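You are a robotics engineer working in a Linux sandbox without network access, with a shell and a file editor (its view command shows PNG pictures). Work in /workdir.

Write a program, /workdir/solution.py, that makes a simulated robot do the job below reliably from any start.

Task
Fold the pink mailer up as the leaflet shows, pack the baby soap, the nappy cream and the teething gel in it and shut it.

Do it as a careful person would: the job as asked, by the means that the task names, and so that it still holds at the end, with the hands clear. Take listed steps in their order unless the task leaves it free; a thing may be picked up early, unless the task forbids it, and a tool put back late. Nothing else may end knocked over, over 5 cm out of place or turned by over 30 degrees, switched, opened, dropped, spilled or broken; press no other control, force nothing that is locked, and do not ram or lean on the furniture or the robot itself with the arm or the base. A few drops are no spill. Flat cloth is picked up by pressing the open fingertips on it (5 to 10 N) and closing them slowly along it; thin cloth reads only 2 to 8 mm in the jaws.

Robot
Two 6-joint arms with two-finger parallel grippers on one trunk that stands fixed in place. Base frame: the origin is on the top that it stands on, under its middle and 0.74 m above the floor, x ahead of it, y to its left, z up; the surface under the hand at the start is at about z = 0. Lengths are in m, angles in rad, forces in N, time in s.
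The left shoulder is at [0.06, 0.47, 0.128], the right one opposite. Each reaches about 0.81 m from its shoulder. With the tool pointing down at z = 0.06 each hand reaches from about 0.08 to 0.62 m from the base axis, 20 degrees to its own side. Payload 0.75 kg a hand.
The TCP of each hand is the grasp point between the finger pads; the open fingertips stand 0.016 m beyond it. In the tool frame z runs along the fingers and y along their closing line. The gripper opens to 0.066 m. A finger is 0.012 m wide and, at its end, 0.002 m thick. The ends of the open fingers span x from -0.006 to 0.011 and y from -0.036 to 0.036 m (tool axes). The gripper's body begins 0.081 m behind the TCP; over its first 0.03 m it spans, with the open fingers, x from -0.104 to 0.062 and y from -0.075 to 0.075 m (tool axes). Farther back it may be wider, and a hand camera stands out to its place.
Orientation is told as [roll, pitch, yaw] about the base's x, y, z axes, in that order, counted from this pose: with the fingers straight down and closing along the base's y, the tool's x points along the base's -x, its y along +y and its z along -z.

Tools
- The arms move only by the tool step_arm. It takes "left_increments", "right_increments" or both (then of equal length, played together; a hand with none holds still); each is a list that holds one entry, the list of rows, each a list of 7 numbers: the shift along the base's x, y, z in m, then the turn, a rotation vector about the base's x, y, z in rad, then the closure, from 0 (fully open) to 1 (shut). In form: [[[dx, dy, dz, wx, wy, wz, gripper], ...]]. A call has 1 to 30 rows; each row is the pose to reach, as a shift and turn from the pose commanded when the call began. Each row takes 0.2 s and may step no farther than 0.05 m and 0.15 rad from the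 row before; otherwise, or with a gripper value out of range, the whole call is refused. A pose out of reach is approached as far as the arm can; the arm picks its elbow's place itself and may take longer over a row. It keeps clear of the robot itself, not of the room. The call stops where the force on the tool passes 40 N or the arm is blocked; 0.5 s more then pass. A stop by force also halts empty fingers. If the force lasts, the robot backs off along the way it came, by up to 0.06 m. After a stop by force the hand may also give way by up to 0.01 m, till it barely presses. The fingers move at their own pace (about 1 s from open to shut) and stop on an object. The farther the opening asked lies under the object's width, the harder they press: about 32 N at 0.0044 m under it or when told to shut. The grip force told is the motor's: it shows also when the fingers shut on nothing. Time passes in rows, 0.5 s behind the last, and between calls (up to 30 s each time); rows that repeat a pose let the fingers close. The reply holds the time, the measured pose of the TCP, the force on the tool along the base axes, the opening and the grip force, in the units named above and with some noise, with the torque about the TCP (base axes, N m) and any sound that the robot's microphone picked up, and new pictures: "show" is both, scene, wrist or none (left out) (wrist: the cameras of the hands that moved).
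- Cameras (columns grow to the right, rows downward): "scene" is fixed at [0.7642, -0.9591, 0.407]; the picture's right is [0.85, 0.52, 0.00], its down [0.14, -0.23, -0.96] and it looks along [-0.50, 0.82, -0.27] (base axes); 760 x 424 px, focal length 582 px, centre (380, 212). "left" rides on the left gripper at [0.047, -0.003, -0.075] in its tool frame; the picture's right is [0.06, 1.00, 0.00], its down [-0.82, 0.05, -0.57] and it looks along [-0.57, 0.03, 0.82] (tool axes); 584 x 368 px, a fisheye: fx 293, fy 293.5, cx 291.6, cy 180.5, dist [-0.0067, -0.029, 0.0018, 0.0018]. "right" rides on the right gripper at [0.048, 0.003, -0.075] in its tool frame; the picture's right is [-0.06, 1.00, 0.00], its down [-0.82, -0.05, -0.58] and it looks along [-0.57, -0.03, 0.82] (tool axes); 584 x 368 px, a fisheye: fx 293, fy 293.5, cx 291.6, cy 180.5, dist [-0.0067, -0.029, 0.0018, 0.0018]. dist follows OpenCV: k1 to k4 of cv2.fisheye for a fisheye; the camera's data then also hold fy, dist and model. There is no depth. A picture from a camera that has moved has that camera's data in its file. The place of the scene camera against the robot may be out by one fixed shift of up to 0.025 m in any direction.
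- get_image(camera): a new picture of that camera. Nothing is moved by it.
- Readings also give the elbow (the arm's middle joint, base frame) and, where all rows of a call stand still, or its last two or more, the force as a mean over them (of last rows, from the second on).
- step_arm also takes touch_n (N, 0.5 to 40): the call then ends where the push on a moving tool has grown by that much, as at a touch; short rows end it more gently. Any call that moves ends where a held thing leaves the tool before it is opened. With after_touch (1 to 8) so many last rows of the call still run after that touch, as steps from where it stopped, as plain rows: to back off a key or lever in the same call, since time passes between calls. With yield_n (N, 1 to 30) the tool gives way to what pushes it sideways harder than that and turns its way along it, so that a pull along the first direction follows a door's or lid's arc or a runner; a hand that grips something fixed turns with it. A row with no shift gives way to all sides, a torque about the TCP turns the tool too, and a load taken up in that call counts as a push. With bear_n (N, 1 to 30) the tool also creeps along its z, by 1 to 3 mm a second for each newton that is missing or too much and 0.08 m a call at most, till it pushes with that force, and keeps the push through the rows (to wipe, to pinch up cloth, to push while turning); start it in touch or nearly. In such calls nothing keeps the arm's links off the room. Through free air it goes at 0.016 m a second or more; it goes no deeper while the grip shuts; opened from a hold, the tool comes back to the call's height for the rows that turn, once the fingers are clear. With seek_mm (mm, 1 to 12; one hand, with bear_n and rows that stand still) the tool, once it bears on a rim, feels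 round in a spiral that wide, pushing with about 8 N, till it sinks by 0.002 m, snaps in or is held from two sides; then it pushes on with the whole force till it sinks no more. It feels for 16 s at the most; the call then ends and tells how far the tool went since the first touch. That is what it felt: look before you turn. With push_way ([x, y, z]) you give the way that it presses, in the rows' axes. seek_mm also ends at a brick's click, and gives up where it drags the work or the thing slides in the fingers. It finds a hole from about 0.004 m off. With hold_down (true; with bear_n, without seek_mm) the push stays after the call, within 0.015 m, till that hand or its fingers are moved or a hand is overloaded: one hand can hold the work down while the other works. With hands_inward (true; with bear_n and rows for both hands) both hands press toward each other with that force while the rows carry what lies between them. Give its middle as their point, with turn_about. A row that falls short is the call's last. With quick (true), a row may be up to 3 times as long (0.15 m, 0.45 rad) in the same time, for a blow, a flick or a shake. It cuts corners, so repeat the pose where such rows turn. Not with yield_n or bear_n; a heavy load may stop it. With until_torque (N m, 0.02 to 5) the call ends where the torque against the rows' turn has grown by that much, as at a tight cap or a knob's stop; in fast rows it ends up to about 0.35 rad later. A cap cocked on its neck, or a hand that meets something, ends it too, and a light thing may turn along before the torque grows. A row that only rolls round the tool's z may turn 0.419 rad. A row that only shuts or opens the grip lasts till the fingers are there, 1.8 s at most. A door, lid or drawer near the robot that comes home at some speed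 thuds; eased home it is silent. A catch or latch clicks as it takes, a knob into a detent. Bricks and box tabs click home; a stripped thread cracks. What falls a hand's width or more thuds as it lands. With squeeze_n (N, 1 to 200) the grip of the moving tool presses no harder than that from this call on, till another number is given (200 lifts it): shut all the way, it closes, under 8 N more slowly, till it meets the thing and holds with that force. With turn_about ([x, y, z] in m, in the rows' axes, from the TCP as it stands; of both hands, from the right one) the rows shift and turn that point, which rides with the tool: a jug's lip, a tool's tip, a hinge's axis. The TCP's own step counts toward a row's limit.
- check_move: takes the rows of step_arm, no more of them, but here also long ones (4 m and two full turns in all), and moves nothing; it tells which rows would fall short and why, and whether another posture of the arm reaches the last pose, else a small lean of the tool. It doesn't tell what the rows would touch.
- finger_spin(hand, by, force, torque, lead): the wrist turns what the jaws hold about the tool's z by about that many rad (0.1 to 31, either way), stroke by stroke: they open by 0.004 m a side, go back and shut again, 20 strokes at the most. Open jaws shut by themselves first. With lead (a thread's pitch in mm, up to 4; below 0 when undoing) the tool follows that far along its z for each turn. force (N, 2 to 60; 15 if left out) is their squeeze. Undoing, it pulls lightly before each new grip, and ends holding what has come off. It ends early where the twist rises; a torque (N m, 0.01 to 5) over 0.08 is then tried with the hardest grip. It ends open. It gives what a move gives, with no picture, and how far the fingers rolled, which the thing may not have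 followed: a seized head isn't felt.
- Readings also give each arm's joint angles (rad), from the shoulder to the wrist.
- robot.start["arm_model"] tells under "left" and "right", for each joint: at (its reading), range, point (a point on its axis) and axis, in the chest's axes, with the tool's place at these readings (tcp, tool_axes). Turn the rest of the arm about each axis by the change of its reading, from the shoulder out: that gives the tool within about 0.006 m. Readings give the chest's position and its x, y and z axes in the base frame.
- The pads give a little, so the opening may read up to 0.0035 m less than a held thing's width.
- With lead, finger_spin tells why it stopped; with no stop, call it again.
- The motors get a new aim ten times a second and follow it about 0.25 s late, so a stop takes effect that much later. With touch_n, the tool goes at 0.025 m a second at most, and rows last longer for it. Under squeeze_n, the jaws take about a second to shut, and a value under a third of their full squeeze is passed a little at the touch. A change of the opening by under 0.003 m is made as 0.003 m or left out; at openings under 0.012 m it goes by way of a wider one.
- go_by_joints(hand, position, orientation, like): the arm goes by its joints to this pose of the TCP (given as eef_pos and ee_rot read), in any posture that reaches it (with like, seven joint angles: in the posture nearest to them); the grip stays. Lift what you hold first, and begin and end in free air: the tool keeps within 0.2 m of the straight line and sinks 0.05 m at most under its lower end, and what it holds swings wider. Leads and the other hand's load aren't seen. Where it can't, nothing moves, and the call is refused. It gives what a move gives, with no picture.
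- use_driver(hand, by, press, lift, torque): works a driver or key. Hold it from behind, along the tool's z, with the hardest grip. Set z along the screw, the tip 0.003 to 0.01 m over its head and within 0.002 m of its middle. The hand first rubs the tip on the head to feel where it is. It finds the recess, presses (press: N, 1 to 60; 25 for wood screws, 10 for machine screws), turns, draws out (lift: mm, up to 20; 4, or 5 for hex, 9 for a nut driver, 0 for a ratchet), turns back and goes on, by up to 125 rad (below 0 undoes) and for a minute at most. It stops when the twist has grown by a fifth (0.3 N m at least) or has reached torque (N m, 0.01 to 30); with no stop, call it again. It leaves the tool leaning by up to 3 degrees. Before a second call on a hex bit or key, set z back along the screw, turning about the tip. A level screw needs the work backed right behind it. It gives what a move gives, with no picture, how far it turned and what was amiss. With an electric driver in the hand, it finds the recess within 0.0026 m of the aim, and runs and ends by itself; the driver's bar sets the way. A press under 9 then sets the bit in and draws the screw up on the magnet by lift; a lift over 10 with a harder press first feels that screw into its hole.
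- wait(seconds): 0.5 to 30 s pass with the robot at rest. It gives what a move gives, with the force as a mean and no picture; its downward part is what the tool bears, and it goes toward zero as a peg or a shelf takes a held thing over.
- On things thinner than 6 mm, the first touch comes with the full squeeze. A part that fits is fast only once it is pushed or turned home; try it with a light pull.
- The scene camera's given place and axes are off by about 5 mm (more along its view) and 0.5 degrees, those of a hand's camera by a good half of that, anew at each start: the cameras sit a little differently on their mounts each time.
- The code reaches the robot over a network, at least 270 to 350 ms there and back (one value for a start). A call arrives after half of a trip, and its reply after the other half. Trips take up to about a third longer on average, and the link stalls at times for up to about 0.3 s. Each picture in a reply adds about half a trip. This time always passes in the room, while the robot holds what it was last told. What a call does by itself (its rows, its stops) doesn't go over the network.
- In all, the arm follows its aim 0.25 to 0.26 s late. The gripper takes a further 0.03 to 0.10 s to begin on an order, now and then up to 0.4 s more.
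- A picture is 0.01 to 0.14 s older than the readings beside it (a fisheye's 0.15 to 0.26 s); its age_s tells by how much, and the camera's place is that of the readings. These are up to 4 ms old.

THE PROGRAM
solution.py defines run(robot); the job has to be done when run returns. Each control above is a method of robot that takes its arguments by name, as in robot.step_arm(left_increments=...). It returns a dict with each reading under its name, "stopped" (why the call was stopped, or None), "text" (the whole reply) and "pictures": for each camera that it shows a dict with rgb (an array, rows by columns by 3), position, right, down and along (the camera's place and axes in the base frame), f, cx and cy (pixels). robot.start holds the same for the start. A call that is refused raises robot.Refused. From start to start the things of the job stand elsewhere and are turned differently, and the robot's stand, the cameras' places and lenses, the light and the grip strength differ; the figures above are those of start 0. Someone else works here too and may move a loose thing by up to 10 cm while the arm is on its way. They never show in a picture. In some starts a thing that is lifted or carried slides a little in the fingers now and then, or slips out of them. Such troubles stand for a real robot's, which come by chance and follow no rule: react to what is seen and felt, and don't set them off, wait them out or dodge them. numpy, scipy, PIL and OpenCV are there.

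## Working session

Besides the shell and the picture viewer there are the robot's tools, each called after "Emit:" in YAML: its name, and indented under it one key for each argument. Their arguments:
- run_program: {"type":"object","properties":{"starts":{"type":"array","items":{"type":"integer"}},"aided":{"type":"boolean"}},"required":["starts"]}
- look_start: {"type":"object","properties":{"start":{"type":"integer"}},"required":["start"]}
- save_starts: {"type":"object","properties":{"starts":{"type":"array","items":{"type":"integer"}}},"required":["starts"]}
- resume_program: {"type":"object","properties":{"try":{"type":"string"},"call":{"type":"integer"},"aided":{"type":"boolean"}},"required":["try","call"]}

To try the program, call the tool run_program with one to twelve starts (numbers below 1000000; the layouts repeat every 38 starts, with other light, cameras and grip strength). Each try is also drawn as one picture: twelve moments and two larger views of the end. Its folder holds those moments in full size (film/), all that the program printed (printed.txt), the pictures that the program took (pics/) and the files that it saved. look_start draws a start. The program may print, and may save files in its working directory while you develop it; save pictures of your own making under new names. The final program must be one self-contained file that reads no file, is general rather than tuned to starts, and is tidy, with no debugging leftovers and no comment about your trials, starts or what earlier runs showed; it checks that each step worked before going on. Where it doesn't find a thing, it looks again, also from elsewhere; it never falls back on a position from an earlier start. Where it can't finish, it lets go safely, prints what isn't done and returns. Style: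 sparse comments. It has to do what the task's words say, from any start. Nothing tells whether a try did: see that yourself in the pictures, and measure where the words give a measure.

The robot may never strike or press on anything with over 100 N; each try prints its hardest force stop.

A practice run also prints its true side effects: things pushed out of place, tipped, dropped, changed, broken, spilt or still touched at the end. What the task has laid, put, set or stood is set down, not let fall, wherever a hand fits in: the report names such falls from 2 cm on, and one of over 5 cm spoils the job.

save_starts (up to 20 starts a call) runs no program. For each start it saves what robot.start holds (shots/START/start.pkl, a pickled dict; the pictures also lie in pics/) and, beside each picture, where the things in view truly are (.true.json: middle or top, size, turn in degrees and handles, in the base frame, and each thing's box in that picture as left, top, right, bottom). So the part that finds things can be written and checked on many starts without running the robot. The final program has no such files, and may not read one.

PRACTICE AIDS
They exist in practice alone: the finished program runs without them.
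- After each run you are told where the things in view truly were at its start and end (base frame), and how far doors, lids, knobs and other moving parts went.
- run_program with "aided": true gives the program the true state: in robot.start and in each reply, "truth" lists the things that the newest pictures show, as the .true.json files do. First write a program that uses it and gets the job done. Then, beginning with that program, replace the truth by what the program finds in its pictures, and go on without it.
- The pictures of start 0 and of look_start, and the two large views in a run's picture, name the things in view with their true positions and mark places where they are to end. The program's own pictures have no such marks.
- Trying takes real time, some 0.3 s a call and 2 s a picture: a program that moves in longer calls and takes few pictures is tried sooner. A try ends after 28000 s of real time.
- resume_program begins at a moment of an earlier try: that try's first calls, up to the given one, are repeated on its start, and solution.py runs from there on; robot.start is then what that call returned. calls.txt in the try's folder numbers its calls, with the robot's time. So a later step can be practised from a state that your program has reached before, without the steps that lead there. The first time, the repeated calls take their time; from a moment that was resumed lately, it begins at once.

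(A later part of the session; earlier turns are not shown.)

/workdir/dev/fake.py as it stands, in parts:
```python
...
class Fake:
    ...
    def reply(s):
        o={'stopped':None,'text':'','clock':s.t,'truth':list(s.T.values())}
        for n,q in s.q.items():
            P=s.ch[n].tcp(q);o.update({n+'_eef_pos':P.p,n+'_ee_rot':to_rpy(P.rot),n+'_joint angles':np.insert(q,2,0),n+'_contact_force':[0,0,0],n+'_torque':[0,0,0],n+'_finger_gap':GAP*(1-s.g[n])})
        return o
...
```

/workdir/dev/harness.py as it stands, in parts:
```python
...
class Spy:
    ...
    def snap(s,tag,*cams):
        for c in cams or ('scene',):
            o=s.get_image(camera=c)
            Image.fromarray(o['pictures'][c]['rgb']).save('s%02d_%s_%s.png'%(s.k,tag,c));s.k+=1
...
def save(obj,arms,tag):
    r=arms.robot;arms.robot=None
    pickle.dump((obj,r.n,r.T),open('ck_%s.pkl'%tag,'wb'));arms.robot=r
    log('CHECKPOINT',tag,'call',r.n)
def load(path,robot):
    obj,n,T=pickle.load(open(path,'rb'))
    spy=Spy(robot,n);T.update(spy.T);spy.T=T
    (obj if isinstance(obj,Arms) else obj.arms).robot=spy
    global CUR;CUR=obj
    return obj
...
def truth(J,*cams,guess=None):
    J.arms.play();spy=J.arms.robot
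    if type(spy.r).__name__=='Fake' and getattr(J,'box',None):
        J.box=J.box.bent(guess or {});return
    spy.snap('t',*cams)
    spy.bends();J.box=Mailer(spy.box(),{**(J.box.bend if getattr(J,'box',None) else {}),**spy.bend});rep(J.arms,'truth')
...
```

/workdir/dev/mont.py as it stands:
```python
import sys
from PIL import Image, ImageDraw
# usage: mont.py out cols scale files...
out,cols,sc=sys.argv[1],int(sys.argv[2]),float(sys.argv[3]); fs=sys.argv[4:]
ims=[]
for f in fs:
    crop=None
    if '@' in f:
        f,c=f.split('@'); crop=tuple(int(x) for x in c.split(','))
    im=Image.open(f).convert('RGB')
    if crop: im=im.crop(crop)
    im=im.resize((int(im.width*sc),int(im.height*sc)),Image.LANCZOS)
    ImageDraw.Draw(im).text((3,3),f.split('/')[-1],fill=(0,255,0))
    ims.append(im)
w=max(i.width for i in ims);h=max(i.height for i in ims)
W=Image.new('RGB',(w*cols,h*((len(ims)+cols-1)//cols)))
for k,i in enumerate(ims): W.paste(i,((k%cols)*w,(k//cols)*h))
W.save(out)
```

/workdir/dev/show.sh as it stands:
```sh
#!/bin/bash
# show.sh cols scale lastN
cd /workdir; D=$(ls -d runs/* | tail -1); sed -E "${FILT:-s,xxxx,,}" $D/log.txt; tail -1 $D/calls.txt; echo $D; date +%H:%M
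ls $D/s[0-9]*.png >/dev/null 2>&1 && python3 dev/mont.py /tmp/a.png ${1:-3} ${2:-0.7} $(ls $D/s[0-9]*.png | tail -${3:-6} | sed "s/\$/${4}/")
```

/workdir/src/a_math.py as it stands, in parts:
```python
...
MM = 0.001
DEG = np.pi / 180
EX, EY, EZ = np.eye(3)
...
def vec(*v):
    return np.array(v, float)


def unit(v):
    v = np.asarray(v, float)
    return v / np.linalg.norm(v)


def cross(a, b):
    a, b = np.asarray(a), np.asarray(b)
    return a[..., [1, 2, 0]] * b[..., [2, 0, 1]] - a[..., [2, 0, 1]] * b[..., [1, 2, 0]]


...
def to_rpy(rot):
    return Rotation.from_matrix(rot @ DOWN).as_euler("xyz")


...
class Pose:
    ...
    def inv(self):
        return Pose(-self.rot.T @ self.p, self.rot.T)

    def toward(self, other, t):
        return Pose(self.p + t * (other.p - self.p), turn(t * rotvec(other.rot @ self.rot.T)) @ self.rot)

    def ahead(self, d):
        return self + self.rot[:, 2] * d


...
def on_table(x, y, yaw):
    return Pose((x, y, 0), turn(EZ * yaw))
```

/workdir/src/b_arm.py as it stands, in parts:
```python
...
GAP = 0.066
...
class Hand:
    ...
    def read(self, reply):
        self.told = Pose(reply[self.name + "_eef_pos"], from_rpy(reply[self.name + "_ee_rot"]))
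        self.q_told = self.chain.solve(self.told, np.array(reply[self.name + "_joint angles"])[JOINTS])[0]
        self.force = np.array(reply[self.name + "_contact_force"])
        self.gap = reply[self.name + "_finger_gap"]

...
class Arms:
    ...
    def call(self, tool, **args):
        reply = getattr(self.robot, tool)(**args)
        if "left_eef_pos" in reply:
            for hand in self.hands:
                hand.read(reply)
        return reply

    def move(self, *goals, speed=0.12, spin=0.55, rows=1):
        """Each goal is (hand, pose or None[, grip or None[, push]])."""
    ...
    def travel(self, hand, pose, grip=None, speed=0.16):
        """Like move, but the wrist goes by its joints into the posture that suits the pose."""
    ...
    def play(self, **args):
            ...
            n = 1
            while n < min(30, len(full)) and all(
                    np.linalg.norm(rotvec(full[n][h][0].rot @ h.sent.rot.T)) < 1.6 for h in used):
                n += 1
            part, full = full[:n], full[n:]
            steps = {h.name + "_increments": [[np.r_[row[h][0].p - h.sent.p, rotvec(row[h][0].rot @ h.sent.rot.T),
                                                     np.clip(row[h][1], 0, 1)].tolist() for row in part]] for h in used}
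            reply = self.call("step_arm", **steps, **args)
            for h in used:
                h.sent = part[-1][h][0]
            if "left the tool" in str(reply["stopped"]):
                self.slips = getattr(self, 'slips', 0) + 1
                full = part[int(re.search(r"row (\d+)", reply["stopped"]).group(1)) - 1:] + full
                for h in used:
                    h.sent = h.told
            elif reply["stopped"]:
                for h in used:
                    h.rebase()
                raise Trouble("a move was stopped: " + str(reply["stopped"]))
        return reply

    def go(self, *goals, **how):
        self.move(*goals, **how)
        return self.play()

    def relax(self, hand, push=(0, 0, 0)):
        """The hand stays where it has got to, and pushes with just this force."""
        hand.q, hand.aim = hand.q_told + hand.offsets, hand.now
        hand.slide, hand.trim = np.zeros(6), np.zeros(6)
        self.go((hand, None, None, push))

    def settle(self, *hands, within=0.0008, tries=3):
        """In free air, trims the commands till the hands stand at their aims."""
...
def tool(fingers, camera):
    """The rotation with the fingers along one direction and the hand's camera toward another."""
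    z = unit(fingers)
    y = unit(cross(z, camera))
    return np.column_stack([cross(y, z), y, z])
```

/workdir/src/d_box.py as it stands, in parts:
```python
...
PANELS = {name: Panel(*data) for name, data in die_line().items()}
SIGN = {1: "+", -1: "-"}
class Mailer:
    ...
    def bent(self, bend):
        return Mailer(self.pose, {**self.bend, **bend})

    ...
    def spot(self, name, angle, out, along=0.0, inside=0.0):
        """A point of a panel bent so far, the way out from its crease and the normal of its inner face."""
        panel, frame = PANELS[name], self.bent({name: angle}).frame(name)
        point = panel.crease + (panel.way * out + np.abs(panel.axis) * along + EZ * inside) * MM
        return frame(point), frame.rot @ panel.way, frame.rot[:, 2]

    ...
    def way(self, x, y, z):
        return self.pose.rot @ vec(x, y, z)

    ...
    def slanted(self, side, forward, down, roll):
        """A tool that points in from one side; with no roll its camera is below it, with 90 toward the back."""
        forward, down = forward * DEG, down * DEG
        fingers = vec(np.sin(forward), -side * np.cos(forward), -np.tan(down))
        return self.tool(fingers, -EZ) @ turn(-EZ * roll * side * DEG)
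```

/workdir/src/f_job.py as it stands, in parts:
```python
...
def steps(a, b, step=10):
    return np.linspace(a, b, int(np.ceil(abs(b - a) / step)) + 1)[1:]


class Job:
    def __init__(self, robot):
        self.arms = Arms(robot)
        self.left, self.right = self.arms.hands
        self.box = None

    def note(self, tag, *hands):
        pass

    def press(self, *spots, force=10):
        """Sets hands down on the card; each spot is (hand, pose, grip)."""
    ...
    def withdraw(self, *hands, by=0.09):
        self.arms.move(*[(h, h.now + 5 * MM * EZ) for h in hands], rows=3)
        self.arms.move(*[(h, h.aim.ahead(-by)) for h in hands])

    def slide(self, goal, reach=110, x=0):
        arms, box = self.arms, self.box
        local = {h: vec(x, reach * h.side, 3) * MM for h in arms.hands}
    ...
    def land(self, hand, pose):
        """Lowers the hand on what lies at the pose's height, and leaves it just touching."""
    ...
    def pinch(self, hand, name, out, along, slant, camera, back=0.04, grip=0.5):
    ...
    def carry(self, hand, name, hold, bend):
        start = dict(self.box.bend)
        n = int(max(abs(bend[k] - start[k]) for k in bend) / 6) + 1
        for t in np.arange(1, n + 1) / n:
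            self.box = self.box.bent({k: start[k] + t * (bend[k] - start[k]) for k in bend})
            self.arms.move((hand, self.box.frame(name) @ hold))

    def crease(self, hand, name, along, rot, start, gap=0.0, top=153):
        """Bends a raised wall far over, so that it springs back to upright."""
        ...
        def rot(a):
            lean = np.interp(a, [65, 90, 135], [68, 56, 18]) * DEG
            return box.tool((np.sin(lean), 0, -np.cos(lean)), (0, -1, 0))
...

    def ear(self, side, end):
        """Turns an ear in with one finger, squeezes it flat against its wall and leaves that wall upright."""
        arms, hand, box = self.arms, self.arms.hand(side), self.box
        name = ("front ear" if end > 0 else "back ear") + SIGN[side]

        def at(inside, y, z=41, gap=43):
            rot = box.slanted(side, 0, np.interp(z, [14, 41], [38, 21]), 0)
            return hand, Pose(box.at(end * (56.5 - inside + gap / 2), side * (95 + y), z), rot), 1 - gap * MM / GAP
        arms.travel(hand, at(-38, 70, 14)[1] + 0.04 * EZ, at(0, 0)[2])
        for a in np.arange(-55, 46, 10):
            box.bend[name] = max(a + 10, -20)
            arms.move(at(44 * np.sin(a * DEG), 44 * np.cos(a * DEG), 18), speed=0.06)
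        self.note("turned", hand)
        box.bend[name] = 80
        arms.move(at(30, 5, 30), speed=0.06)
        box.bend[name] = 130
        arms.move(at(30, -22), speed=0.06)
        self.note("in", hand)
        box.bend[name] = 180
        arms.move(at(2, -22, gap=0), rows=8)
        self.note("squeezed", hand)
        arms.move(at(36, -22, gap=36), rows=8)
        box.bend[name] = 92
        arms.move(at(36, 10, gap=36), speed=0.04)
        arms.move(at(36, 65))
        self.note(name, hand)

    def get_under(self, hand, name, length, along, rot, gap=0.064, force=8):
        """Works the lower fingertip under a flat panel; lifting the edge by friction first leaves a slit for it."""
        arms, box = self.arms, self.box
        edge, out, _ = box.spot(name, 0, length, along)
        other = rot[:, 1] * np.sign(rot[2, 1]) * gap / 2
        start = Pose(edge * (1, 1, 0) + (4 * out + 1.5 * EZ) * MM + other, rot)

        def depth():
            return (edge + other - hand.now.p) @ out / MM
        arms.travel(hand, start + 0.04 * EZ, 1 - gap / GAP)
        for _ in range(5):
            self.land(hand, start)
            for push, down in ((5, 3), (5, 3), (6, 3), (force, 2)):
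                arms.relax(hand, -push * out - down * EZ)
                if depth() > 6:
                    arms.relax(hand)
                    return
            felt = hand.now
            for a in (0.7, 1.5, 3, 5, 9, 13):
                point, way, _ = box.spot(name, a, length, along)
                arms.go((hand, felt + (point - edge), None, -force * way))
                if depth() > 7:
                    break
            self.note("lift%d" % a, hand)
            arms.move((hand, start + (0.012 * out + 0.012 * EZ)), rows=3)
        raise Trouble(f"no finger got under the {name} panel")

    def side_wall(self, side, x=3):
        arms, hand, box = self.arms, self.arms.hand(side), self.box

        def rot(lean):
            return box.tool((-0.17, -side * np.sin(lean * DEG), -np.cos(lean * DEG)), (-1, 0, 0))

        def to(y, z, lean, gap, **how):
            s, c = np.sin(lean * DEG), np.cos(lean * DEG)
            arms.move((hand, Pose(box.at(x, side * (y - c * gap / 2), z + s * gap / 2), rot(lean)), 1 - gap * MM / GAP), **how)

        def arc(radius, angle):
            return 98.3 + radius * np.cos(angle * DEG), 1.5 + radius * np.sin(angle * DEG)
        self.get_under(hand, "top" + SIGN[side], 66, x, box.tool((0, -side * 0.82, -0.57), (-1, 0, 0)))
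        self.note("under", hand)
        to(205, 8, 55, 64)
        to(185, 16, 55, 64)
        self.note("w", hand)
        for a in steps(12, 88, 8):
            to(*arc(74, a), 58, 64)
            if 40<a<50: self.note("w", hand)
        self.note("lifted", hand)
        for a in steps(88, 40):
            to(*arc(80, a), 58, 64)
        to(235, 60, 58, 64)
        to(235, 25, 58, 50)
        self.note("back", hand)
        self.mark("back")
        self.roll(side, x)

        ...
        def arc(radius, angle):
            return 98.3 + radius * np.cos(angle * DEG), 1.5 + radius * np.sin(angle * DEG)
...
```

```bash
cd /workdir && python3 - <<'E'
s=open('src/b_arm.py').read()
s=s.replace('''            if "left the tool" in str(reply["stopped"]):
''','''            if reply["stopped"]:
                for h in self.hands:
                    h.sent, h.adrift = h.told, True
            if "left the tool" in str(reply["stopped"]):
''').replace('''                for h in used:
                    h.sent = h.told
            elif''','''            elif''')
s=s.replace('''        if "left_eef_pos" in reply:
''','''        self.clicks = getattr(self, 'clicks', 0) + sum(line.count("click") for line in reply["text"].splitlines() if line.startswith("heard"))
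        if "left_eef_pos" in reply:
''')
s=s.replace('''    def go(self, *goals''','''    def anchor(self, hand):
        """After a stop the pose that the robot aims at is unknown; a move by the joints sets it anew."""
        self.play()
        if getattr(hand, 'adrift', False):
            self.call("go_by_joints", hand=hand.name, position=hand.sent.p.tolist(), orientation=to_rpy(hand.sent.rot).tolist(),
                      like=np.insert(hand.q_told, 2, 0).tolist())
            hand.adrift = False

    def go(self, *goals''')
open('src/b_arm.py','w').write(s)
s=open('src/f_job.py').read()
s=s.replace('''        self.arms.move(*[(h, h.aim.ahead(-by)) for h in hands])
''','''        self.arms.move(*[(h, h.aim.ahead(-by)) for h in hands])
        for hand in hands:
            self.arms.anchor(hand)
''')
a=s.index("    def side_wall(self")
s=s[:a]+'''    def astride(self, side, y, z, lean=0.0, gap=0.0):
        """The goal for a hand over a side wall, told by the place of its outer fingertip."""
        s, c = np.sin(lean * DEG), np.cos(lean * DEG)
        pose = Pose(self.box.at(0, side * (y - c * gap / 2), z + s * gap / 2), self.box.tool((-0.17, -side * s, -c), (-1, 0, 0)))
        return self.arms.hand(side), pose, 1 - gap * MM / GAP

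    def side_wall(self, side):
        arms, hand, box = self.arms, self.arms.hand(side), self.box
        self.get_under(hand, "top" + SIGN[side], 66, 2, box.tool((0, -side * 0.82, -0.57), (-1, 0, 0)))
        self.note("under", hand)
        for y, z in [(205, 8), (185, 16)] + [arc(74, a) for a in steps(12, 88, 8)]:
            arms.move(self.astride(side, y, z, 58, 64))
        self.note("lifted", hand)
        for y, z in [arc(80, a) for a in steps(88, 40)] + [(235, 60)]:
            arms.move(self.astride(side, y, z, 58, 64))
        arms.move(self.astride(side, 235, 25, 58, 50))
        self.note("back", hand)

    def roll(self, side):
        arms, hand, box = self.arms, self.arms.hand(side), self.box
        for a in steps(35, 88):
            arms.move(self.astride(side, *arc(95, a) + (26.5, -42.4), 58, 50))
        for place in ((101, 52, 58, 50), (100, 52, 45, 49), (100, 52, 32, 48), (100, 51, 20, 46), (100, 48, 5, 44),
                      (101, 37, 0, 38), (102, 25, 0, 38), (102, 12, 0, 38)):
            arms.move(self.astride(side, *place), rows=3)
        self.note("rolled", hand)
        box.bend.update({name + SIGN[side]: 90 for name in ("outer", "top", "inner")})
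        arms.move(self.astride(side, 95, 12, 7), rows=4)
        arms.move((hand, None), rows=3)
        arms.move(self.astride(side, 95, 12), rows=3)
        self.note("squeezed", hand)

    def seat(self, side):
        self.arms.move(self.astride(side, 95, 11, -11), rows=5)
        self.note("seat", self.arms.hand(side))
        self.arms.move(self.astride(side, 95, 11, -11)[:2] + (0.5,), rows=4)
        self.arms.move(self.astride(side, 95, 11)[:2])

    def shift(self, hand, goal):
        hold = self.box.pose.inv() @ hand.aim
        start = self.box.pose
        for t in steps(0, 1, 0.1):
            self.box.pose = start.toward(goal, t)
            self.arms.move((hand, self.box.pose @ hold))
'''
s=s.replace('''class Job:''','''def arc(radius, angle):
    return vec(98.3, 1.5) + radius * vec(np.cos(angle * DEG), np.sin(angle * DEG))


class Job:''')
open('src/f_job.py','w').write(s)
E
cat > solution.py <<'E'
import sys; sys.path[:0]=['/workdir/src','/workdir/dev']
from harness import *
@guarded
def run(robot):
    J=load('/workdir/runs/042_start19/ck_back.pkl',robot);A=J.arms;spy=A.robot;L,R=A.hands
    truth(J);b=J.box
    J.roll(-1)
    J.withdraw(L);A.move((L,L.aim+b.way(0.03,0.15,0.03)))
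    J.seat(-1)
    J.withdraw(R,by=0.07);truth(J)
    A.move(J.astride(-1,95,35)[:2]);A.move((R,None,1),rows=4);J.note('hold',R)
    J.shift(R,on_table(0.275,-0.15,-8*DEG));A.play();A.relax(R,-6*EZ);J.note('moved',R)
    truth(J);save(J,A,'side1')
    J.side_wall(1);truth(J);J.roll(1);J.seat(1);J.withdraw(L)
    truth(J)
    save(J,A,'side2')
E
python3 dev/dry.py 2>&1 | grep -v '^ \|^[0-9]'
```

```text
[260] rolled r@(-1 <- hands 12;
[261] squeezed r@( <- r finger/top-=0; hands 19;
[263] seat r@(2,-9 <- r finger/top-=0;
[265] hold r@(0,-9 <- r finger/top-=0;
[267] moved r@(-76 <- r finger/top-=0;
resume 042_start19 258 last: TROUBLE the left hand cannot reach [0.286, -0.069, 0.037], j
Traceback (most recent call last):
a_math.Trouble: the left hand cannot reach [0.286, -0.069, 0.037], joints [1.12, 1.2, 0.05, 0.15, 1.93, 1.02]
```

```bash
cd /workdir && sed -i 's/on_table(0.275,-0.15,-8\*DEG)/on_table(0.265,-0.11,-14*DEG)/' solution.py && python3 dev/dry.py 2>&1 | grep -v '^ \|^[0-9]'
```

```text
[260] rolled r@(-1 <- hands 12;
[261] squeezed r@( <- r finger/top-=0; hands 19;
[263] seat r@(2,-9 <- r finger/top-=0;
[265] hold r@(0,-9 <- r finger/top-=0;
[267] moved r@(-86 <- r finger/top-=0;
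[278] squeezed l@( <- l finger/top+=0;
[279] seat l@(1,72 <- l finger/top+=0;
TROUBLE the left h <- l finger/top+=0; hands 20;
resume 042_start19 258 last: TROUBLE the left hand cannot reach [0.292, -0.025, 0.048], j
Traceback (most recent call last):
a_math.Trouble: the left hand cannot reach [0.292, -0.025, 0.048], joints [1.13, 1.15, 0.21, 0.01, 2.01, 0.9]
```

Emit:
resume_program:
  try: "042_start19"
  call: 258
  aided: true

```text
start 19: the program ran to its end; ended at 571 s after 84 calls; force stops 0; side effects: gift box right side is still touched; gift box right inner is still touched; gift box left side is still touched; gift box left inner is still touched; picture: runs/046_start19/film.png
truly, at the start (base frame, m): pink mailer middle [0.192, -0.014, 0.002], turned 110.0 degrees; baby soap middle [0.185, 0.296, 0.014], turned 98.0 degrees; pink mailer inside top [0.189, -0.015, 0.003], turned 110.0 degrees; nappy cream middle [0.104, 0.284, 0.014], turned 98.0 degrees; teething gel middle [0.025, 0.273, 0.013], turned 98.0 degrees; pink mailer front wall middle [0.274, 0.016, 0.002], turned to 0.0 degrees (shut 90.0, open 0.0); pink mailer left front ear middle [0.314, -0.097, 0.002], turned to -0.0 degrees (shut 90.0, open 0.0); pink mailer right front ear middle [0.232, 0.128, 0.002], turned to -0.0 degrees (shut 90.0, open 0.0); pink mailer left outer wall middle [0.237, -0.135, 0.002], turned to -0.0 degrees (shut 90.0, open 0.0); pink mailer left wall top middle [0.248, -0.167, 0.002], turned to 0.0 degrees (shut 90.0, open 0.0); pink mailer right outer wall middle [0.148, 0.107, 0.002], turned to -0.0 degrees (shut 90.0, open 0.0); pink mailer back wall middle [0.111, -0.044, 0.002], turned to -0.0 degrees (shut 90.0, open 0.0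); pink mailer left inner wall middle [0.26, -0.198, 0.002], turned to 0.0 degrees (shut 90.0, open 0.0); pink mailer right wall top middle [0.137, 0.139, 0.002], turned to 0.0 degrees (shut 90.0, open 0.0); pink mailer left back ear middle [0.153, -0.156, 0.002], turned to 0.0 degrees (shut 90.0, open 0.0); pink mailer right back ear middle [0.071, 0.069, 0.002], turned to 0.0 degrees (shut 90.0, open 0.0)
truly, at the end (base frame, m): pink mailer middle [0.271, -0.109, 0.005], turned 75.0 degrees; baby soap middle [0.185, 0.296, 0.014], turned 98.0 degrees; pink mailer inside top [0.267, -0.108, 0.007], turned 75.0 degrees; nappy cream middle [0.104, 0.284, 0.014], turned 98.0 degrees; teething gel middle [0.025, 0.273, 0.013], turned 98.0 degrees; pink mailer right outer wall middle [0.296, -0.016, 0.04], turned to 90.4 degrees (shut 90.0, open 0.0); pink mailer right inner wall middle [0.294, -0.022, 0.041], turned to 99.0 degrees (shut 90.0, open 0.0); pink mailer left wall top middle [0.247, -0.203, 0.063], turned to 83.6 degrees (shut 90.0, open 0.0); pink mailer left inner wall middle [0.248, -0.199, 0.033], turned to 96.9 degrees (shut 90.0, open 0.0); pink mailer left outer wall middle [0.246, -0.205, 0.032], turned to 90.4 degrees (shut 90.0, open 0.0); pink mailer right front ear middle [0.326, -0.027, 0.039], turned to 89.9 degrees (shut 90.0, open 0.0); pink mailer left front ear middle [0.278, -0.21, 0.031], turned to 90.0 degrees (shut 90.0, open 0.0); pink mailer right back ear middle [0.264, -0.011, 0.039], turned to 89.9 degrees (shut 90.0, open 0.0); pink mailer right wall top middle [0.294, -0.02, 0.071], turned to 81.4 degrees (shut 90.0, open 0.0); pink mailer left back ear middle [0.216, -0.194, 0.031], turned to 90.0 degrees (shut 90.0, open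 0.0); pink mailer left lid wing middle [0.185, -0.205, 0.117], turned to -2.3 degrees (shut 90.0, open 0.0)
truly, parts that move: pink mailer front wall turns from 90 (shut) to 0 (open) degrees: 0 at the start, 0 to 88.5 on the way, 88.5 at the end; pink mailer left front ear turns from 90 (shut) to 0 (open) degrees: -0 at the start, -0 to 92 on the way, 90 at the end; pink mailer right front ear turns from 90 (shut) to 0 (open) degrees: -0 at the start, -0 to 91.6 on the way, 89.9 at the end; pink mailer left outer wall turns from 90 (shut) to 0 (open) degrees: -0 at the start, -0 to 90.4 on the way, 90.4 at the end; pink mailer left wall top turns from 90 (shut) to 0 (open) degrees: 0 at the start, 0 to 99.1 on the way, 83.6 at the end; pink mailer right outer wall turns from 90 (shut) to 0 (open) degrees: -0 at the start, -0 to 90.4 on the way, 90.4 at the end; pink mailer back wall turns from 90 (shut) to 0 (open) degrees: -0 at the start, -0 to 88.8 on the way, 88.7 at the end; pink mailer left inner wall turns from 90 (shut) to 0 (open) degrees: 0 at the start, 0 to 101.8 on the way, 96.9 at the end
```

```bash
cd /workdir && FILT='s/ [bf]e[-+]=(9[0-4]|8[89])//g' bash dev/show.sh 3 0.7 3 @60,60,560,400
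```

```text
[259] truth box(304,-91,2) y12.8 B=89 F=88 o-=41
[261] rolled r@(-1,-83,12) e(0.7,0.5,0.3) F(0,1,3) g38.1 | box(304,-91,2) y13.4 B=88 F=88 i-=52 o-=90 t-=99
[262] squeezed r@(-1,-96,12) e(1.8,-1.0,0.3) F(-5,-3,0) g8.2 | box(305,-91,2) y13.8 B=88 F=88 i-=102 o-=90 t-=78
   [264] heard: click, click
[264] seat r@(0,-97,17) e(5.2,1.2,6.0) F(-2,-4,9) g9.6 | box(305,-87,4) y14.8 t2 B=88 F=88 i-=99 o-=90 t-=82
[266] truth box(305,-87,2) y14.6 B=88 F=88 i-=98 o-=90 t-=82
[267] hold r@(-1,-96,34) e(-1.2,1.1,-0.6) F(2,2,0) g8.3 | box(303,-85,2) y15.2 B=88 F=88 i-=98 o-=90 t-=82
[269] moved r@(-1,-96,35) e(-0.1,-0.1,-0.4) F(-2,-2,3) g8.3 | box(266,-108,2) y-13.5 B=89 F=88 i-=98 o+=-4 o-=90 t+=11 t-=82
[270] truth box(266,-108,2) y-13.5 B=89 F=88 i-=98 o+=-4 o-=90 t+=11 t-=82
CHECKPOINT side1 call 270
[295] lift13 l@(0,203,43) e(-0.9,-1.4,-0.2) F(1,5,-2) g64.8 | box(265,-110,2) y-12.9 B=89 F=88 i+=4 i-=98 o-=90 t+=5 t-=82
[319] lift9 l@(-1,203,40) e(-0.7,-1.1,0.6) F(-1,6,-2) g65.0 | box(265,-110,2) y-12.4 B=89 F=88 i+=3 i-=98 o-=90 t+=4 t-=82
[334] under l@(-11,194,30) e(-0.2,-0.2,0.4) F(1,0,0) g64.5 | box(265,-109,2) y-12.4 B=89 F=88 i-=98 o+=3 o-=90 t-=82
[335] lifted l@(3,87,102) e(3.5,2.0,-0.1) F(-2,4,0) g64.5 | box(267,-110,2) y-13.2 B=90 F=90 i+=3 i-=98 lid=-4 o+=84 o-=90 t+=4 t-=82
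[336] back l@(0,222,48) e(-0.5,-1.3,2.2) F(0,0,1) g49.8 | box(266,-110,2) y-13.2 B=89 F=88 i-=98 o+=39 o-=90 t-=82
[337] truth box(266,-110,2) y-13.2 B=89 F=88 i-=98 o+=39 o-=90 t-=82
[339] rolled l@(-4,80,16) e(-1.1,-2.8,3.9) F(0,-2,2) g37.0 | box(268,-110,2) y-13.9 B=90 F=91 i+=52 i-=98 lid=-4 o+=89 o-=90 t+=98 t-=82
[340] squeezed l@(-4,92,13) e(-1.4,-0.7,0.7) F(-4,4,0) g8.3 | box(268,-108,3) y-13.8 B=90 F=89 i+=102 i-=98 lid=-3 o+=90 o-=90 t+=78 t-=82
   [341] heard: click, click
[341] seat l@(-4,93,18) e(2.7,-0.4,6.8) F(-4,6,3) g9.1 | box(271,-109,5) y-14.5 t2 B=87 F=87 i+=99 i-=97 lid=3 o+=90 o-=90 t+=81 t-=84
TROUBLE the left hand cannot reach [0.296, -0.027, 0.067], joints [1.12, 1.2, 0.05, 0.02, 2.12, 0.87]
[342] truth box(271,-109,5) y-14.5 t2 B=87 F=87 i+=99 i-=97 lid=4 o+=90 o-=90 t+=81 t-=84
342 570.4 s get_image
runs/046_start19
11:31
```

View /tmp/a.png

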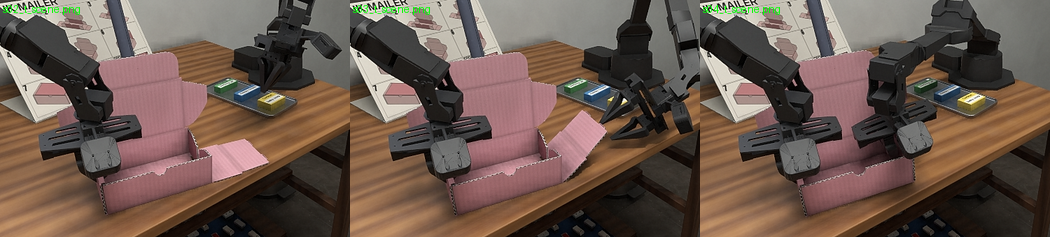

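```bash
cd /workdir && python3 - <<'E'
s=open('src/f_job.py').read()
a=s.index("    def ear(self");b=s.index("    def get_under(")
s=s[:a]+'''    def flap(self, name):
        """Turns an ear or a wing in with one finger, squeezes it flat against its wall and leaves that wall upright."""
        arms, box = self.arms, self.box
        end, side = np.sign(PANELS[name].crease[:2])
        hand, hinge = arms.hand(side), abs(PANELS[name].crease[1]) / MM
        heights, slopes = ((18, 41), (35, 21)) if "ear" in name else ((108, 112), (15, 15))

        def at(inside, y, stage=1.0, gap=43):
            point = box.at(end * (56.5 - inside + gap / 2), side * (hinge + y), np.interp(stage, (0, 1), heights))
            return hand, Pose(point, box.slanted(side, 0, np.interp(stage, (0, 1), slopes), 0)), 1 - gap * MM / GAP
        arms.travel(hand, at(-38, 80, 0)[1] + 0.04 * EZ, at(0, 0)[2])
        for a in np.arange(-55, 46, 10):
            box.bend[name] = max(a + 10, -20)
            arms.move(at(44 * np.sin(a * DEG), 44 * np.cos(a * DEG), 0), speed=0.06)
        self.note("turned", hand)
        box.bend[name] = 80
        arms.move(at(30, 5, 0.5), speed=0.06)
        box.bend[name] = 130
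        arms.move(at(30, -22), speed=0.06)
        self.note("in", hand)
        box.bend[name] = 180
        arms.move(at(2, -22, gap=0), rows=8)
        self.note("squeezed", hand)
        arms.move(at(36, -22, gap=36), rows=8)
        box.bend[name] = 92
        arms.move(at(36, 10, gap=36), speed=0.04)
        arms.move(at(36, 65))
        self.note(name, hand)

'''+s[b:]
a=s.index("    def seat(self");b=s.index("    def shift(")
s=s[:a]+'''    def let_go(self, side):
        self.arms.move((self.arms.hand(side), None, 0.5), rows=4)
        self.arms.move(self.astride(side, 112, 76, 12, 33))
        self.arms.anchor(self.arms.hand(side))

    def seat(self, side):
        arms, hand = self.arms, self.arms.hand(side)
        arms.move(self.astride(side, 93, 78, 15), rows=4)
        self.land(hand, self.astride(side, 93, 65, 15)[1])
        for force in (8, 15, 22, 24):
            arms.relax(hand, -force * EZ)
        self.note("seat", hand)
        arms.move(self.astride(side, 93, 78, 15), rows=3)

    def hold(self, side):
        arms, hand = self.arms, self.arms.hand(side)
        arms.travel(*self.astride(side, 112, 76, 12, 33))
        arms.move(self.astride(side, 111.5, 35, 0, 33), speed=0.08)
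        arms.settle(hand)
        arms.go((hand, None, 1), rows=4)
        arms.relax(hand, -6 * EZ)
        self.note("hold", hand)

'''+s[b:]
open('src/f_job.py','w').write(s)
E
cat > solution.py <<'E'
import sys; sys.path[:0]=['/workdir/src','/workdir/dev']
from harness import *
@guarded
def run(robot):
    J=load('/workdir/runs/046_start19/ck_side1.pkl',robot);A=J.arms;spy=A.robot;L,R=A.hands
    J.shift(R,on_table(0.26,-0.09,-14*DEG));A.play();A.relax(R,-8*EZ)
    truth(J,guess={'outer+':0,'top+':0});J.box.bend.update({'outer+':0,'top+':0})
    J.side_wall(1);truth(J);J.roll(1);J.let_go(1);J.seat(1)
    truth(J)
    save(J,A,'side2')
    A.move((L,L.aim+J.box.way(0.02,0.09,0.04)))
    J.flap('wing+');truth(J)
    A.move((L,L.aim+J.box.way(0.05,0,0)))
    J.hold(1);J.let_go(-1);J.seat(-1)
    J.shift(L,on_table(0.25,0.02,0));A.play();A.relax(L,-8*EZ)
    truth(J)
    J.flap('wing-');truth(J)
    save(J,A,'wings')
E
python3 dev/dry.py 2>&1 | grep -v '^ \|^[0-9]'
```

```text
[278] under l@(-7, <- r finger/top-=0;
[283] squeezed l@( <- l finger/top+=0;
[302] hold l@(-12, <- l motor/wing+=2; l fish/wing+=0; l finger/wing+=0; l finger/top+=0;
[308] seat r@(-14, <- r finger/top-=0;
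[312] turned r@(-6 <- l motor/wing+=2; l fish/wing+=0; l finger/top+=0;
resume 046_start19 270 last: CHECKPOINT wings call 315
```

```bash
cd /workdir && python3 - <<'E'
s=open('src/f_job.py').read()
s=s.replace("((108, 112), (15, 15))","((108, 112), (22, 22))")
s=s.replace('''        arms.travel(hand, at(-38, 80, 0)[1] + 0.04 * EZ, at(0, 0)[2])
        for a in np.arange(-55, 46, 10):''','''        first = min(box.bend[name], 0) - 30
        arms.travel(hand, at(46 * np.sin(first * DEG), 72, 0)[1] + 0.04 * EZ, at(0, 0)[2])
        for a in (first, *steps(first, 45)):''')
s+='''
    def take_tuck(self):
        box = self.box
        return self.pinch(self.right, "tuck", 20, -62, 78, box.pose.rot.T @ box.spot("tuck", box.bend["tuck"], 0)[1], back=0.05, grip=0.5)
'''
open('src/f_job.py','w').write(s)
E
cat > solution.py <<'E'
import sys; sys.path[:0]=['/workdir/src','/workdir/dev']
from harness import *
@guarded
def run(robot):
    J=load('/workdir/runs/046_start19/ck_side1.pkl',robot);A=J.arms;spy=A.robot;L,R=A.hands
    J.shift(R,on_table(0.26,-0.09,-14*DEG));A.play();A.relax(R,-8*EZ)
    truth(J,guess={'outer+':0,'top+':0});J.box.bend.update({'outer+':0,'top+':0})
    J.side_wall(1);truth(J);J.roll(1);J.let_go(1);J.seat(1)
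    truth(J)
    save(J,A,'side2')
    A.move((L,L.aim+J.box.way(0.02,0.09,0.04)))
    J.flap('wing+');truth(J)
    A.move((L,L.aim+J.box.way(0.1,0,0)))
    J.pinch(L,'front',35,35,-10,(0,-1,0),back=0.05)
    J.let_go(-1);J.seat(-1);A.move((R,R.aim+J.box.way(0.02,-0.06,0.04)))
    J.shift(L,on_table(0.245,0.04,0));A.play();A.relax(L,-8*EZ)
    truth(J)
    J.flap('wing-');truth(J)
    save(J,A,'wings')
    hold=J.take_tuck()
    J.carry(R,'tuck',hold,{'tuck':100,'lid':0});J.note('tuck',R)
    A.move((L,None,0.5),rows=4);J.withdraw(L,by=0.05)
    A.move((L,L.aim+J.box.way(0.02,0.1,0.02)))
    J.press((L,Pose(J.box.at(25,96,64),J.box.tool((-0.1,-0.6,-1),(0,1,0))),1),force=10)
    save(J,A,'shut')
    for lid,tuck in ((25,100),(45,104),(58,110),(68,108),(74,100)):
        J.carry(R,'tuck',hold,{'tuck':tuck,'lid':lid});J.snap();J.note('lid',R)
    A.move((R,None,0.8),rows=4);J.note('open',R)
    A.move((R,R.aim.ahead(-0.07)));truth(J)
    A.call('wait',seconds=5);truth(J)
E
python3 dev/dry.py 2>&1 | grep -v '^ \|^[0-9]'
```

```text
[278] under l@(-7, <- r finger/top-=0;
[283] squeezed l@( <- l finger/top+=0;
[302] pinch l@(48, <- l rail/wing+=2; hands 17;
[308] seat r@(-14, <- r finger/top-=0; hands 17;
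[312] turned r@(-7 <- l rail/wing+=2;
[324] tuck r@(-82, <- r finger/wing-=0;
[331] press l@(-61 <- l rail/wing+=0; l rail/tuck=0;
[333] lid r@(-38,7 <- r finger/wing-=0;
[335] lid r@(-13,8 <- r finger/wing-=0;
[337] lid r@(-4,87 <- r finger/wing-=0;
[339] lid r@(2,89, <- r finger/wing-=0; r finger/top-=0; r finger/outer-=0; r finger/inner-=0;
[341] lid r@(6,90, <- r motor/table=-3; r fish/table=-4; r finger/wing-=0; r finger/outer-=0; r finger/inner-=0; r finger/front ear-=0;
[342] open r@(6,90 <- r motor/table=-3; r fish/table=-4; r finger/wing-=0; r finger/outer-=0; r finger/inner-=0; r finger/front ear-=0;
resume 046_start19 270 last: FAKE r motor/table=-17
```

```bash
cd /workdir && python3 - <<'E'
s=open('src/f_job.py').read()
s=s.replace('''"tuck", 20, -62, 78,''','''"tuck", 28, -70, 100,''').replace("[1], back=0.05, grip=0.5)","[1], back=0.05, grip=0.68)")
open('src/f_job.py','w').write(s)
s=open('solution.py').read()
a=s.index("    A.move((L,L.aim+J.box.way(0.1,0,0)))")
s=s[:a]+'''    A.move((L,L.aim+J.box.way(0.08,0.02,0.02)))
    A.travel(L,Pose((0.29,0.22,0.13),tool((0,-0.7,-1),(0,1,0))),1)
    J.shift(R,on_table(0.245,0.04,0));truth(J);J.box.pose=J.box.pose if type(robot).__name__!='Fake' else on_table(0.245,0.04,0)
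    J.press((L,Pose(J.box.at(20,95,64.5),J.box.tool((0,-0.7,-1),(0,1,0))),1),force=12)
    J.let_go(-1);J.seat(-1);A.move((R,R.aim+J.box.way(0.02,-0.09,0.04)))
    truth(J)
    J.flap('wing-');truth(J)
    save(J,A,'wings')
    hold=J.take_tuck()
    J.carry(R,'tuck',hold,{'tuck':100,'lid':0});J.note('tuck',R)
    save(J,A,'shut')
    for lid,tuck in ((25,100),(45,104),(58,111),(66,108),(67,101)):
        J.carry(R,'tuck',hold,{'tuck':tuck,'lid':lid});J.snap();J.note('lid',R)
    A.move((R,None,0.8),rows=4);J.note('open',R)
    A.move((R,R.aim.ahead(-0.07)));truth(J)
    A.call('wait',seconds=5);truth(J)
'''
open('solution.py','w').write(s)
E
python3 dev/dry.py 2>&1 | grep -v '^ \|^[0-9]'
```

```text
[278] under l@(-7, <- r finger/top-=0;
[283] squeezed l@( <- l finger/top+=0;
[300] press l@(-61 <- r finger/top-=0;
[306] seat r@(-34, <- r finger/top-=0;
resume 046_start19 270 last: [332] open r@(8,82,83) e(0.4,0.0,2.5) F(0,0,0) g13.2 | box(2
```

Emit:
resume_program:
  try: "046_start19"
  call: 270
  aided: true

```text
start 19: the program ran to its end; ended at 720 s after 149 calls; force stops 0; side effects: none; picture: runs/047_start19/film.png
truly, at the start (base frame, m): pink mailer middle [0.192, -0.014, 0.002], turned 110.0 degrees; baby soap middle [0.185, 0.296, 0.014], turned 98.0 degrees; pink mailer inside top [0.189, -0.015, 0.003], turned 110.0 degrees; nappy cream middle [0.104, 0.284, 0.014], turned 98.0 degrees; teething gel middle [0.025, 0.273, 0.013], turned 98.0 degrees; pink mailer front wall middle [0.274, 0.016, 0.002], turned to 0.0 degrees (shut 90.0, open 0.0); pink mailer left front ear middle [0.314, -0.097, 0.002], turned to -0.0 degrees (shut 90.0, open 0.0); pink mailer right front ear middle [0.232, 0.128, 0.002], turned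 to -0.0 degrees (shut 90.0, open 0.0); pink mailer left outer wall middle [0.237, -0.135, 0.002], turned to -0.0 degrees (shut 90.0, open 0.0); pink mailer left wall top middle [0.248, -0.167, 0.002], turned to 0.0 degrees (shut 90.0, open 0.0); pink mailer right outer wall middle [0.148, 0.107, 0.002], turned to -0.0 degrees (shut 90.0, open 0.0); pink mailer back wall middle [0.111, -0.044, 0.002], turned to -0.0 degrees (shut 90.0, open 0.0); pink mailer left inner wall middle [0.26, -0.198, 0.002], turned to 0.0 degrees (shut 90.0, open 0.0); pink mailer right wall top middle [0.137, 0.139, 0.002], turned to 0.0 degrees (shut 90.0, open 0.0); pink mailer left back ear middle [0.153, -0.156, 0.002], turned to 0.0 degrees (shut 90.0, open 0.0); pink mailer right back ear middle [0.071, 0.069, 0.002], turned to 0.0 degrees (shut 90.0, open 0.0)
truly, at the end (base frame, m): pink mailer middle [0.233, 0.037, 0.002], turned 84.0 degrees; baby soap middle [0.185, 0.296, 0.014], turned 98.0 degrees; pink mailer inside top [0.229, 0.037, 0.003], turned 84.0 degrees; pink mailer right wall top middle [0.243, 0.131, 0.063], turned to 89.1 degrees (shut 90.0, open 0.0); pink mailer right lid wing middle [0.24, 0.122, 0.091], turned to 92.8 degrees (shut 90.0, open 0.0); pink mailer right outer wall middle [0.243, 0.135, 0.032], turned to 89.6 degrees (shut 90.0, open 0.0); pink mailer right inner wall middle [0.243, 0.128, 0.033], turned to 90.2 degrees (shut 90.0, open 0.0); pink mailer right front ear middle [0.274, 0.128, 0.03], turned to 89.5 degrees (shut 90.0, open 0.0); pink mailer right back ear middle [0.212, 0.134, 0.03], turned to 89.5 degrees (shut 90.0, open 0.0); pink mailer left front ear middle [0.255, -0.061, 0.03], turned to 89.5 degrees (shut 90.0, open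 0.0); pink mailer left wall top middle [0.223, -0.058, 0.062], turned to 91.1 degrees (shut 90.0, open 0.0); pink mailer left lid wing middle [0.222, -0.048, 0.091], turned to 93.6 degrees (shut 90.0, open 0.0); pink mailer left outer wall middle [0.223, -0.061, 0.032], turned to 89.6 degrees (shut 90.0, open 0.0); pink mailer left inner wall middle [0.224, -0.054, 0.032], turned to 88.3 degrees (shut 90.0, open 0.0); pink mailer lid middle [0.213, 0.039, 0.105], turned to 38.5 degrees (shut 90.0, open 0.0); pink mailer front wall middle [0.289, 0.031, 0.032], turned to 90.6 degrees (shut 90.0, open 0.0)
truly, parts that move: pink mailer front wall turns from 90 (shut) to 0 (open) degrees: 0 at the start, 0 to 90.6 on the way, 90.6 at the end; pink mailer left front ear turns from 90 (shut) to 0 (open) degrees: -0 at the start, -0 to 92 on the way, 89.5 at the end; pink mailer right front ear turns from 90 (shut) to 0 (open) degrees: -0 at the start, -0 to 91.6 on the way, 89.5 at the end; pink mailer left outer wall turns from 90 (shut) to 0 (open) degrees: -0 at the start, -0 to 90.4 on the way, 89.6 at the end; pink mailer left wall top turns from 90 (shut) to 0 (open) degrees: 0 at the start, 0 to 99.1 on the way, 91.1 at the end; pink mailer right outer wall turns from 90 (shut) to 0 (open) degrees: -0 at the start, -0 to 90.4 on the way, 89.6 at the end; pink mailer back wall turns from 90 (shut) to 0 (open) degrees: -0 at the start, -0 to 91.1 on the way, 89.8 at the end; pink mailer left inner wall turns from 90 (shut) to 0 (open) degrees: 0 at the start, 0 to 101.8 on the way, 88.3 at the end
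```

```bash
cd /workdir && FILT='s/ ([bf]e|[oti])[-+]=(9[0-4]|8[6-9])//g' bash dev/show.sh 3 0.7 9 @60,0,560,340
```

```text
[273] truth box(261,-90,2) y-14.3 B=89 F=88 i-=98 t-=82
[297] lift13 l@(-4,203,42) e(-1.3,-0.3,-1.9) F(0,6,-1) g65.0 | box(261,-91,2) y-14.0 B=89 F=88 i+=5 i-=98 t+=5 t-=82
[316] under l@(-9,195,30) e(-0.7,-1.5,0.6) F(0,0,-1) g64.5 | box(261,-91,2) y-13.8 B=89 F=88 i-=98 o+=3 t-=82
[317] lifted l@(0,88,102) e(2.4,2.4,-0.4) F(-3,3,0) g64.5 | box(263,-92,2) y-14.5 B=90 F=90 i-=98 lid=-3 o+=83 t+=4 t-=82
[318] back l@(-3,223,47) e(-1.2,-0.1,0.5) F(0,1,1) g49.8 | box(263,-92,2) y-14.5 B=89 F=88 i-=98 o+=39 t-=82
[319] truth box(263,-92,2) y-14.5 B=89 F=88 i-=98 o+=39 t-=82
[321] rolled l@(-3,80,15) e(-1.1,-3.1,2.6) F(0,-2,2) g37.0 | box(264,-92,2) y-15.0 B=90 F=91 i+=52 i-=98 lid=-4 t+=98 t-=82
   [322] heard: click, click
[322] squeezed l@(-2,93,13) e(-1.1,-1.6,1.0) F(-4,3,1) g8.2 | box(263,-91,2) y-14.8 B=89 F=90 i+=100 i-=98 lid=-3 t+=81 t-=82
[344] seat l@(2,91,64) e(-0.1,-0.1,-0.4) F(-1,0,21) g0.0 | box(263,-91,2) y-14.8 B=91 F=91 i-=98 lid=-3 t-=82
[346] truth box(263,-91,2) y-14.7 B=91 F=89 i-=98 lid=-3 t-=82
CHECKPOINT side2 call 346
[348] turned l@(-50,118,106) e(-0.2,0.5,-1.8) F(-4,4,0) g43.4 | box(265,-91,3) y-15.3 t1 B=91 F=89 i-=98 lid=5 t-=83 w+=37
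[349] in l@(-45,68,110) e(4.2,3.7,-2.1) F(-2,5,0) g43.5 | box(264,-91,3) y-15.1 t1 B=91 F=89 i-=98 t-=83 w+=119
[350] squeezed l@(-54,65,110) e(1.7,0.2,-1.7) F(4,-1,0) g4.5 | box(264,-91,2) y-14.8 B=91 F=89 i-=98 t-=83 w+=172
[351] wing+ l@(-43,150,112) e(-0.5,-1.9,0.0) F(3,-1,-1) g42.9 | box(264,-91,2) y-14.5 B=90 F=89 i-=98 t-=83 w+=93
[352] truth box(264,-91,2) y-14.6 B=90 F=89 i-=98 t-=83 w+=93
[354] truth box(243,41,2) y0.7 B=90 F=90 i-=98 t-=83 w+=93
[371] press l@(17,94,65) e(0.0,0.0,0.0) F(-1,1,14) g0.0 | box(244,42,2) y0.6 B=91 F=91 i-=98 t-=83 w+=93
[387] seat r@(-1,-94,64) e(0.0,0.4,-0.5) F(1,2,26) g0.0 | box(244,41,2) y0.6 B=91 F=91 lid=-3 w+=93
[389] truth box(244,41,2) y0.6 B=90 F=90 w+=93
[391] turned r@(-49,-117,107) e(-2.1,1.3,-0.9) F(-3,-2,1) g43.4 | box(244,41,3) y0.6 t1 B=92 F=90 w+=93 w-=46
[392] in r@(-46,-64,111) e(2.5,0.4,-0.9) F(-1,-4,0) g43.5 | box(244,41,3) y0.6 t1 B=91 F=91 w+=93 w-=127
[393] squeezed r@(-55,-65,111) e(0.9,-0.2,-1.0) F(1,3,1) g4.8 | box(245,41,2) y0.9 B=90 F=91 w+=93 w-=172
[394] wing- r@(-45,-150,111) e(-0.2,1.1,-0.6) F(1,3,0) g43.4 | box(245,41,2) y1.2 B=91 F=90 lid=-3 w+=93 w-=94
[395] truth box(245,41,2) y1.2 B=91 F=90 lid=-3 w+=93 w-=94
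CHECKPOINT wings call 395
[402] pinch r@(-59,-70,199) e(0.9,0.0,-1.3) F(0,0,0) g1.8 | box(245,40,2) y1.3 B=90 F=90 w+=93 w-=94
[404] tuck r@(-20,-71,169) e(6.0,-1.2,1.4) F(3,3,-1) g1.9 | box(244,40,2) y0.9 B=90 F=90 lid=6 tuck=90 w+=93 w-=94
CHECKPOINT shut call 404
[406] lid r@(21,-71,144) e(4.7,-1.5,-0.9) F(-1,-2,1) g2.1 | box(244,40,2) y0.6 B=91 F=92 lid=28 tuck=92 w+=93 w-=93
[408] lid r@(44,-71,113) e(3.4,-1.5,-1.7) F(0,0,0) g2.2 | box(243,41,3) y-0.0 t1 B=91 F=91 lid=48 tuck=94 w+=93 w-=92
[410] lid r@(54,-68,89) e(4.4,-1.5,-3.3) F(0,1,0) g2.9 | box(241,39,6) y-0.6 t2 B=92 F=87 lid=59 w+=93 w-=91
[412] lid r@(55,-69,80) e(4.5,-2.4,1.9) F(-2,-5,2) g3.0 | box(243,38,5) y0.5 t2 B=92 F=90 lid=63 w+=93 w-=92
[414] lid r@(56,-69,79) e(4.3,-2.0,2.4) F(-2,-4,3) g2.2 | box(245,38,5) y1.1 t2 B=92 F=90 lid=64 w+=93 w-=94
[415] open r@(61,-70,79) e(7.2,-2.8,2.7) F(2,-1,0) g13.0 | box(243,39,2) y0.5 B=91 F=92 lid=67 w+=93 w-=94
[417] truth box(233,37,2) y-5.9 B=91 F=91 lid=38 w+=93 w-=94
[419] truth box(233,37,2) y-5.9 B=91 F=91 lid=38 w+=93 w-=94
419 719.4 s get_image
runs/047_start19
11:43
```

View /tmp/a.png

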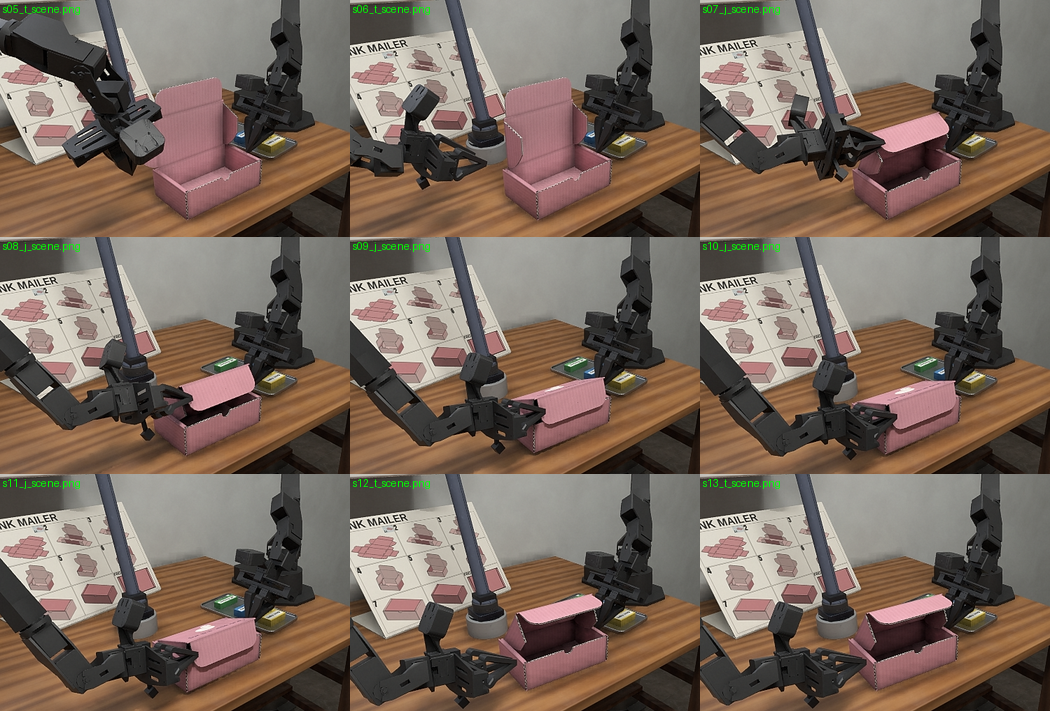

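```bash
cd /workdir && python3 - <<'E'
s=open('src/f_job.py').read()
a=s.index("    def take_tuck(")
s=s[:a]+'''    def tuck(self):
        arms, hand, box = self.arms, self.right, self.box
        hold = self.pinch(hand, "tuck", 28, -68, 100, (0, 0, 1), back=0.05, grip=0.3)
        self.carry(hand, "tuck", hold, {"tuck": 102, "lid": -4})
        self.note("tuck", hand)
        self.carry(hand, "tuck", hold, {"tuck": 46, "lid": 0})
        arms.move((hand, None, 0.6), rows=3)
        arms.move((hand, hand.aim.ahead(-0.07)))

    def corner(self, lid, tuck, off=0.0, slant=50):
        """The goal with one fingertip on the outside of the lid and one on the outside of the tuck flap."""
        box = self.box.bent({"lid": lid})
        a, b = box.spot("lid", lid, 86, -40, -4)[0], box.spot("tuck", tuck, 34, -40, -4)[0]
        jaws, along = unit(b - a), box.way(0, 1, 0)
        inward = cross(along, jaws)
        fingers = inward * np.cos(slant * DEG) + along * np.sin(slant * DEG)
        return self.right, Pose((a + b) / 2 - off * inward, tool(fingers, along)), 1 - np.linalg.norm(b - a) / GAP

    def shut(self):
        arms, hand, box = self.arms, self.right, self.box
        lid = box.bend["lid"]
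        _, pose, grip = self.corner(lid, 45, 0.035)
        arms.travel(hand, pose + box.way(0, -0.1, 0), grip)
        arms.move((hand, pose))
        for lid, tuck in ((lid, 45), (10, 62), (20, 80), (30, 94), (40, 104), (50, 114), (58, 118), (63, 118), (67, 116), (68, 95), (70, 75), (80, 62), (93, 55)):
            box.bend.update(lid=lid, tuck=tuck)
            arms.move(self.corner(lid, tuck), speed=0.06)
            if lid>45: self.snap(); self.note("lid", hand)
        arms.move((hand, None), rows=5)
        arms.move((hand, hand.aim + 0.02 * EZ), speed=0.02)
        arms.move((hand, hand.aim.ahead(-0.08)))
'''
open('src/f_job.py','w').write(s)
E
cat > solution.py <<'E'
import sys; sys.path[:0]=['/workdir/src','/workdir/dev']
from harness import *
@guarded
def run(robot):
    J=load('/workdir/runs/047_start19/ck_wings.pkl',robot);A=J.arms;spy=A.robot;L,R=A.hands
    J.tuck();truth(J,guess={'tuck':48})
    save(J,A,'tuck')
    J.shut();truth(J)
    for t in (5,10,30,30):
        A.call('wait',seconds=t);truth(J,'right','scene')
E
python3 dev/dry.py 2>&1 | grep -v '^ \|^[0-9]'
```

```text
TROUBLE the right  <- r q5=0.07;
resume 047_start19 395 last: TROUBLE the right hand cannot reach [0.236, 0.001, 0.157], j
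Traceback (most recent call last):
a_math.Trouble: the right hand cannot reach [0.236, 0.001, 0.157], joints [1.2, 0.01, 2.08, 0.2, 0.09, -3.03]
```

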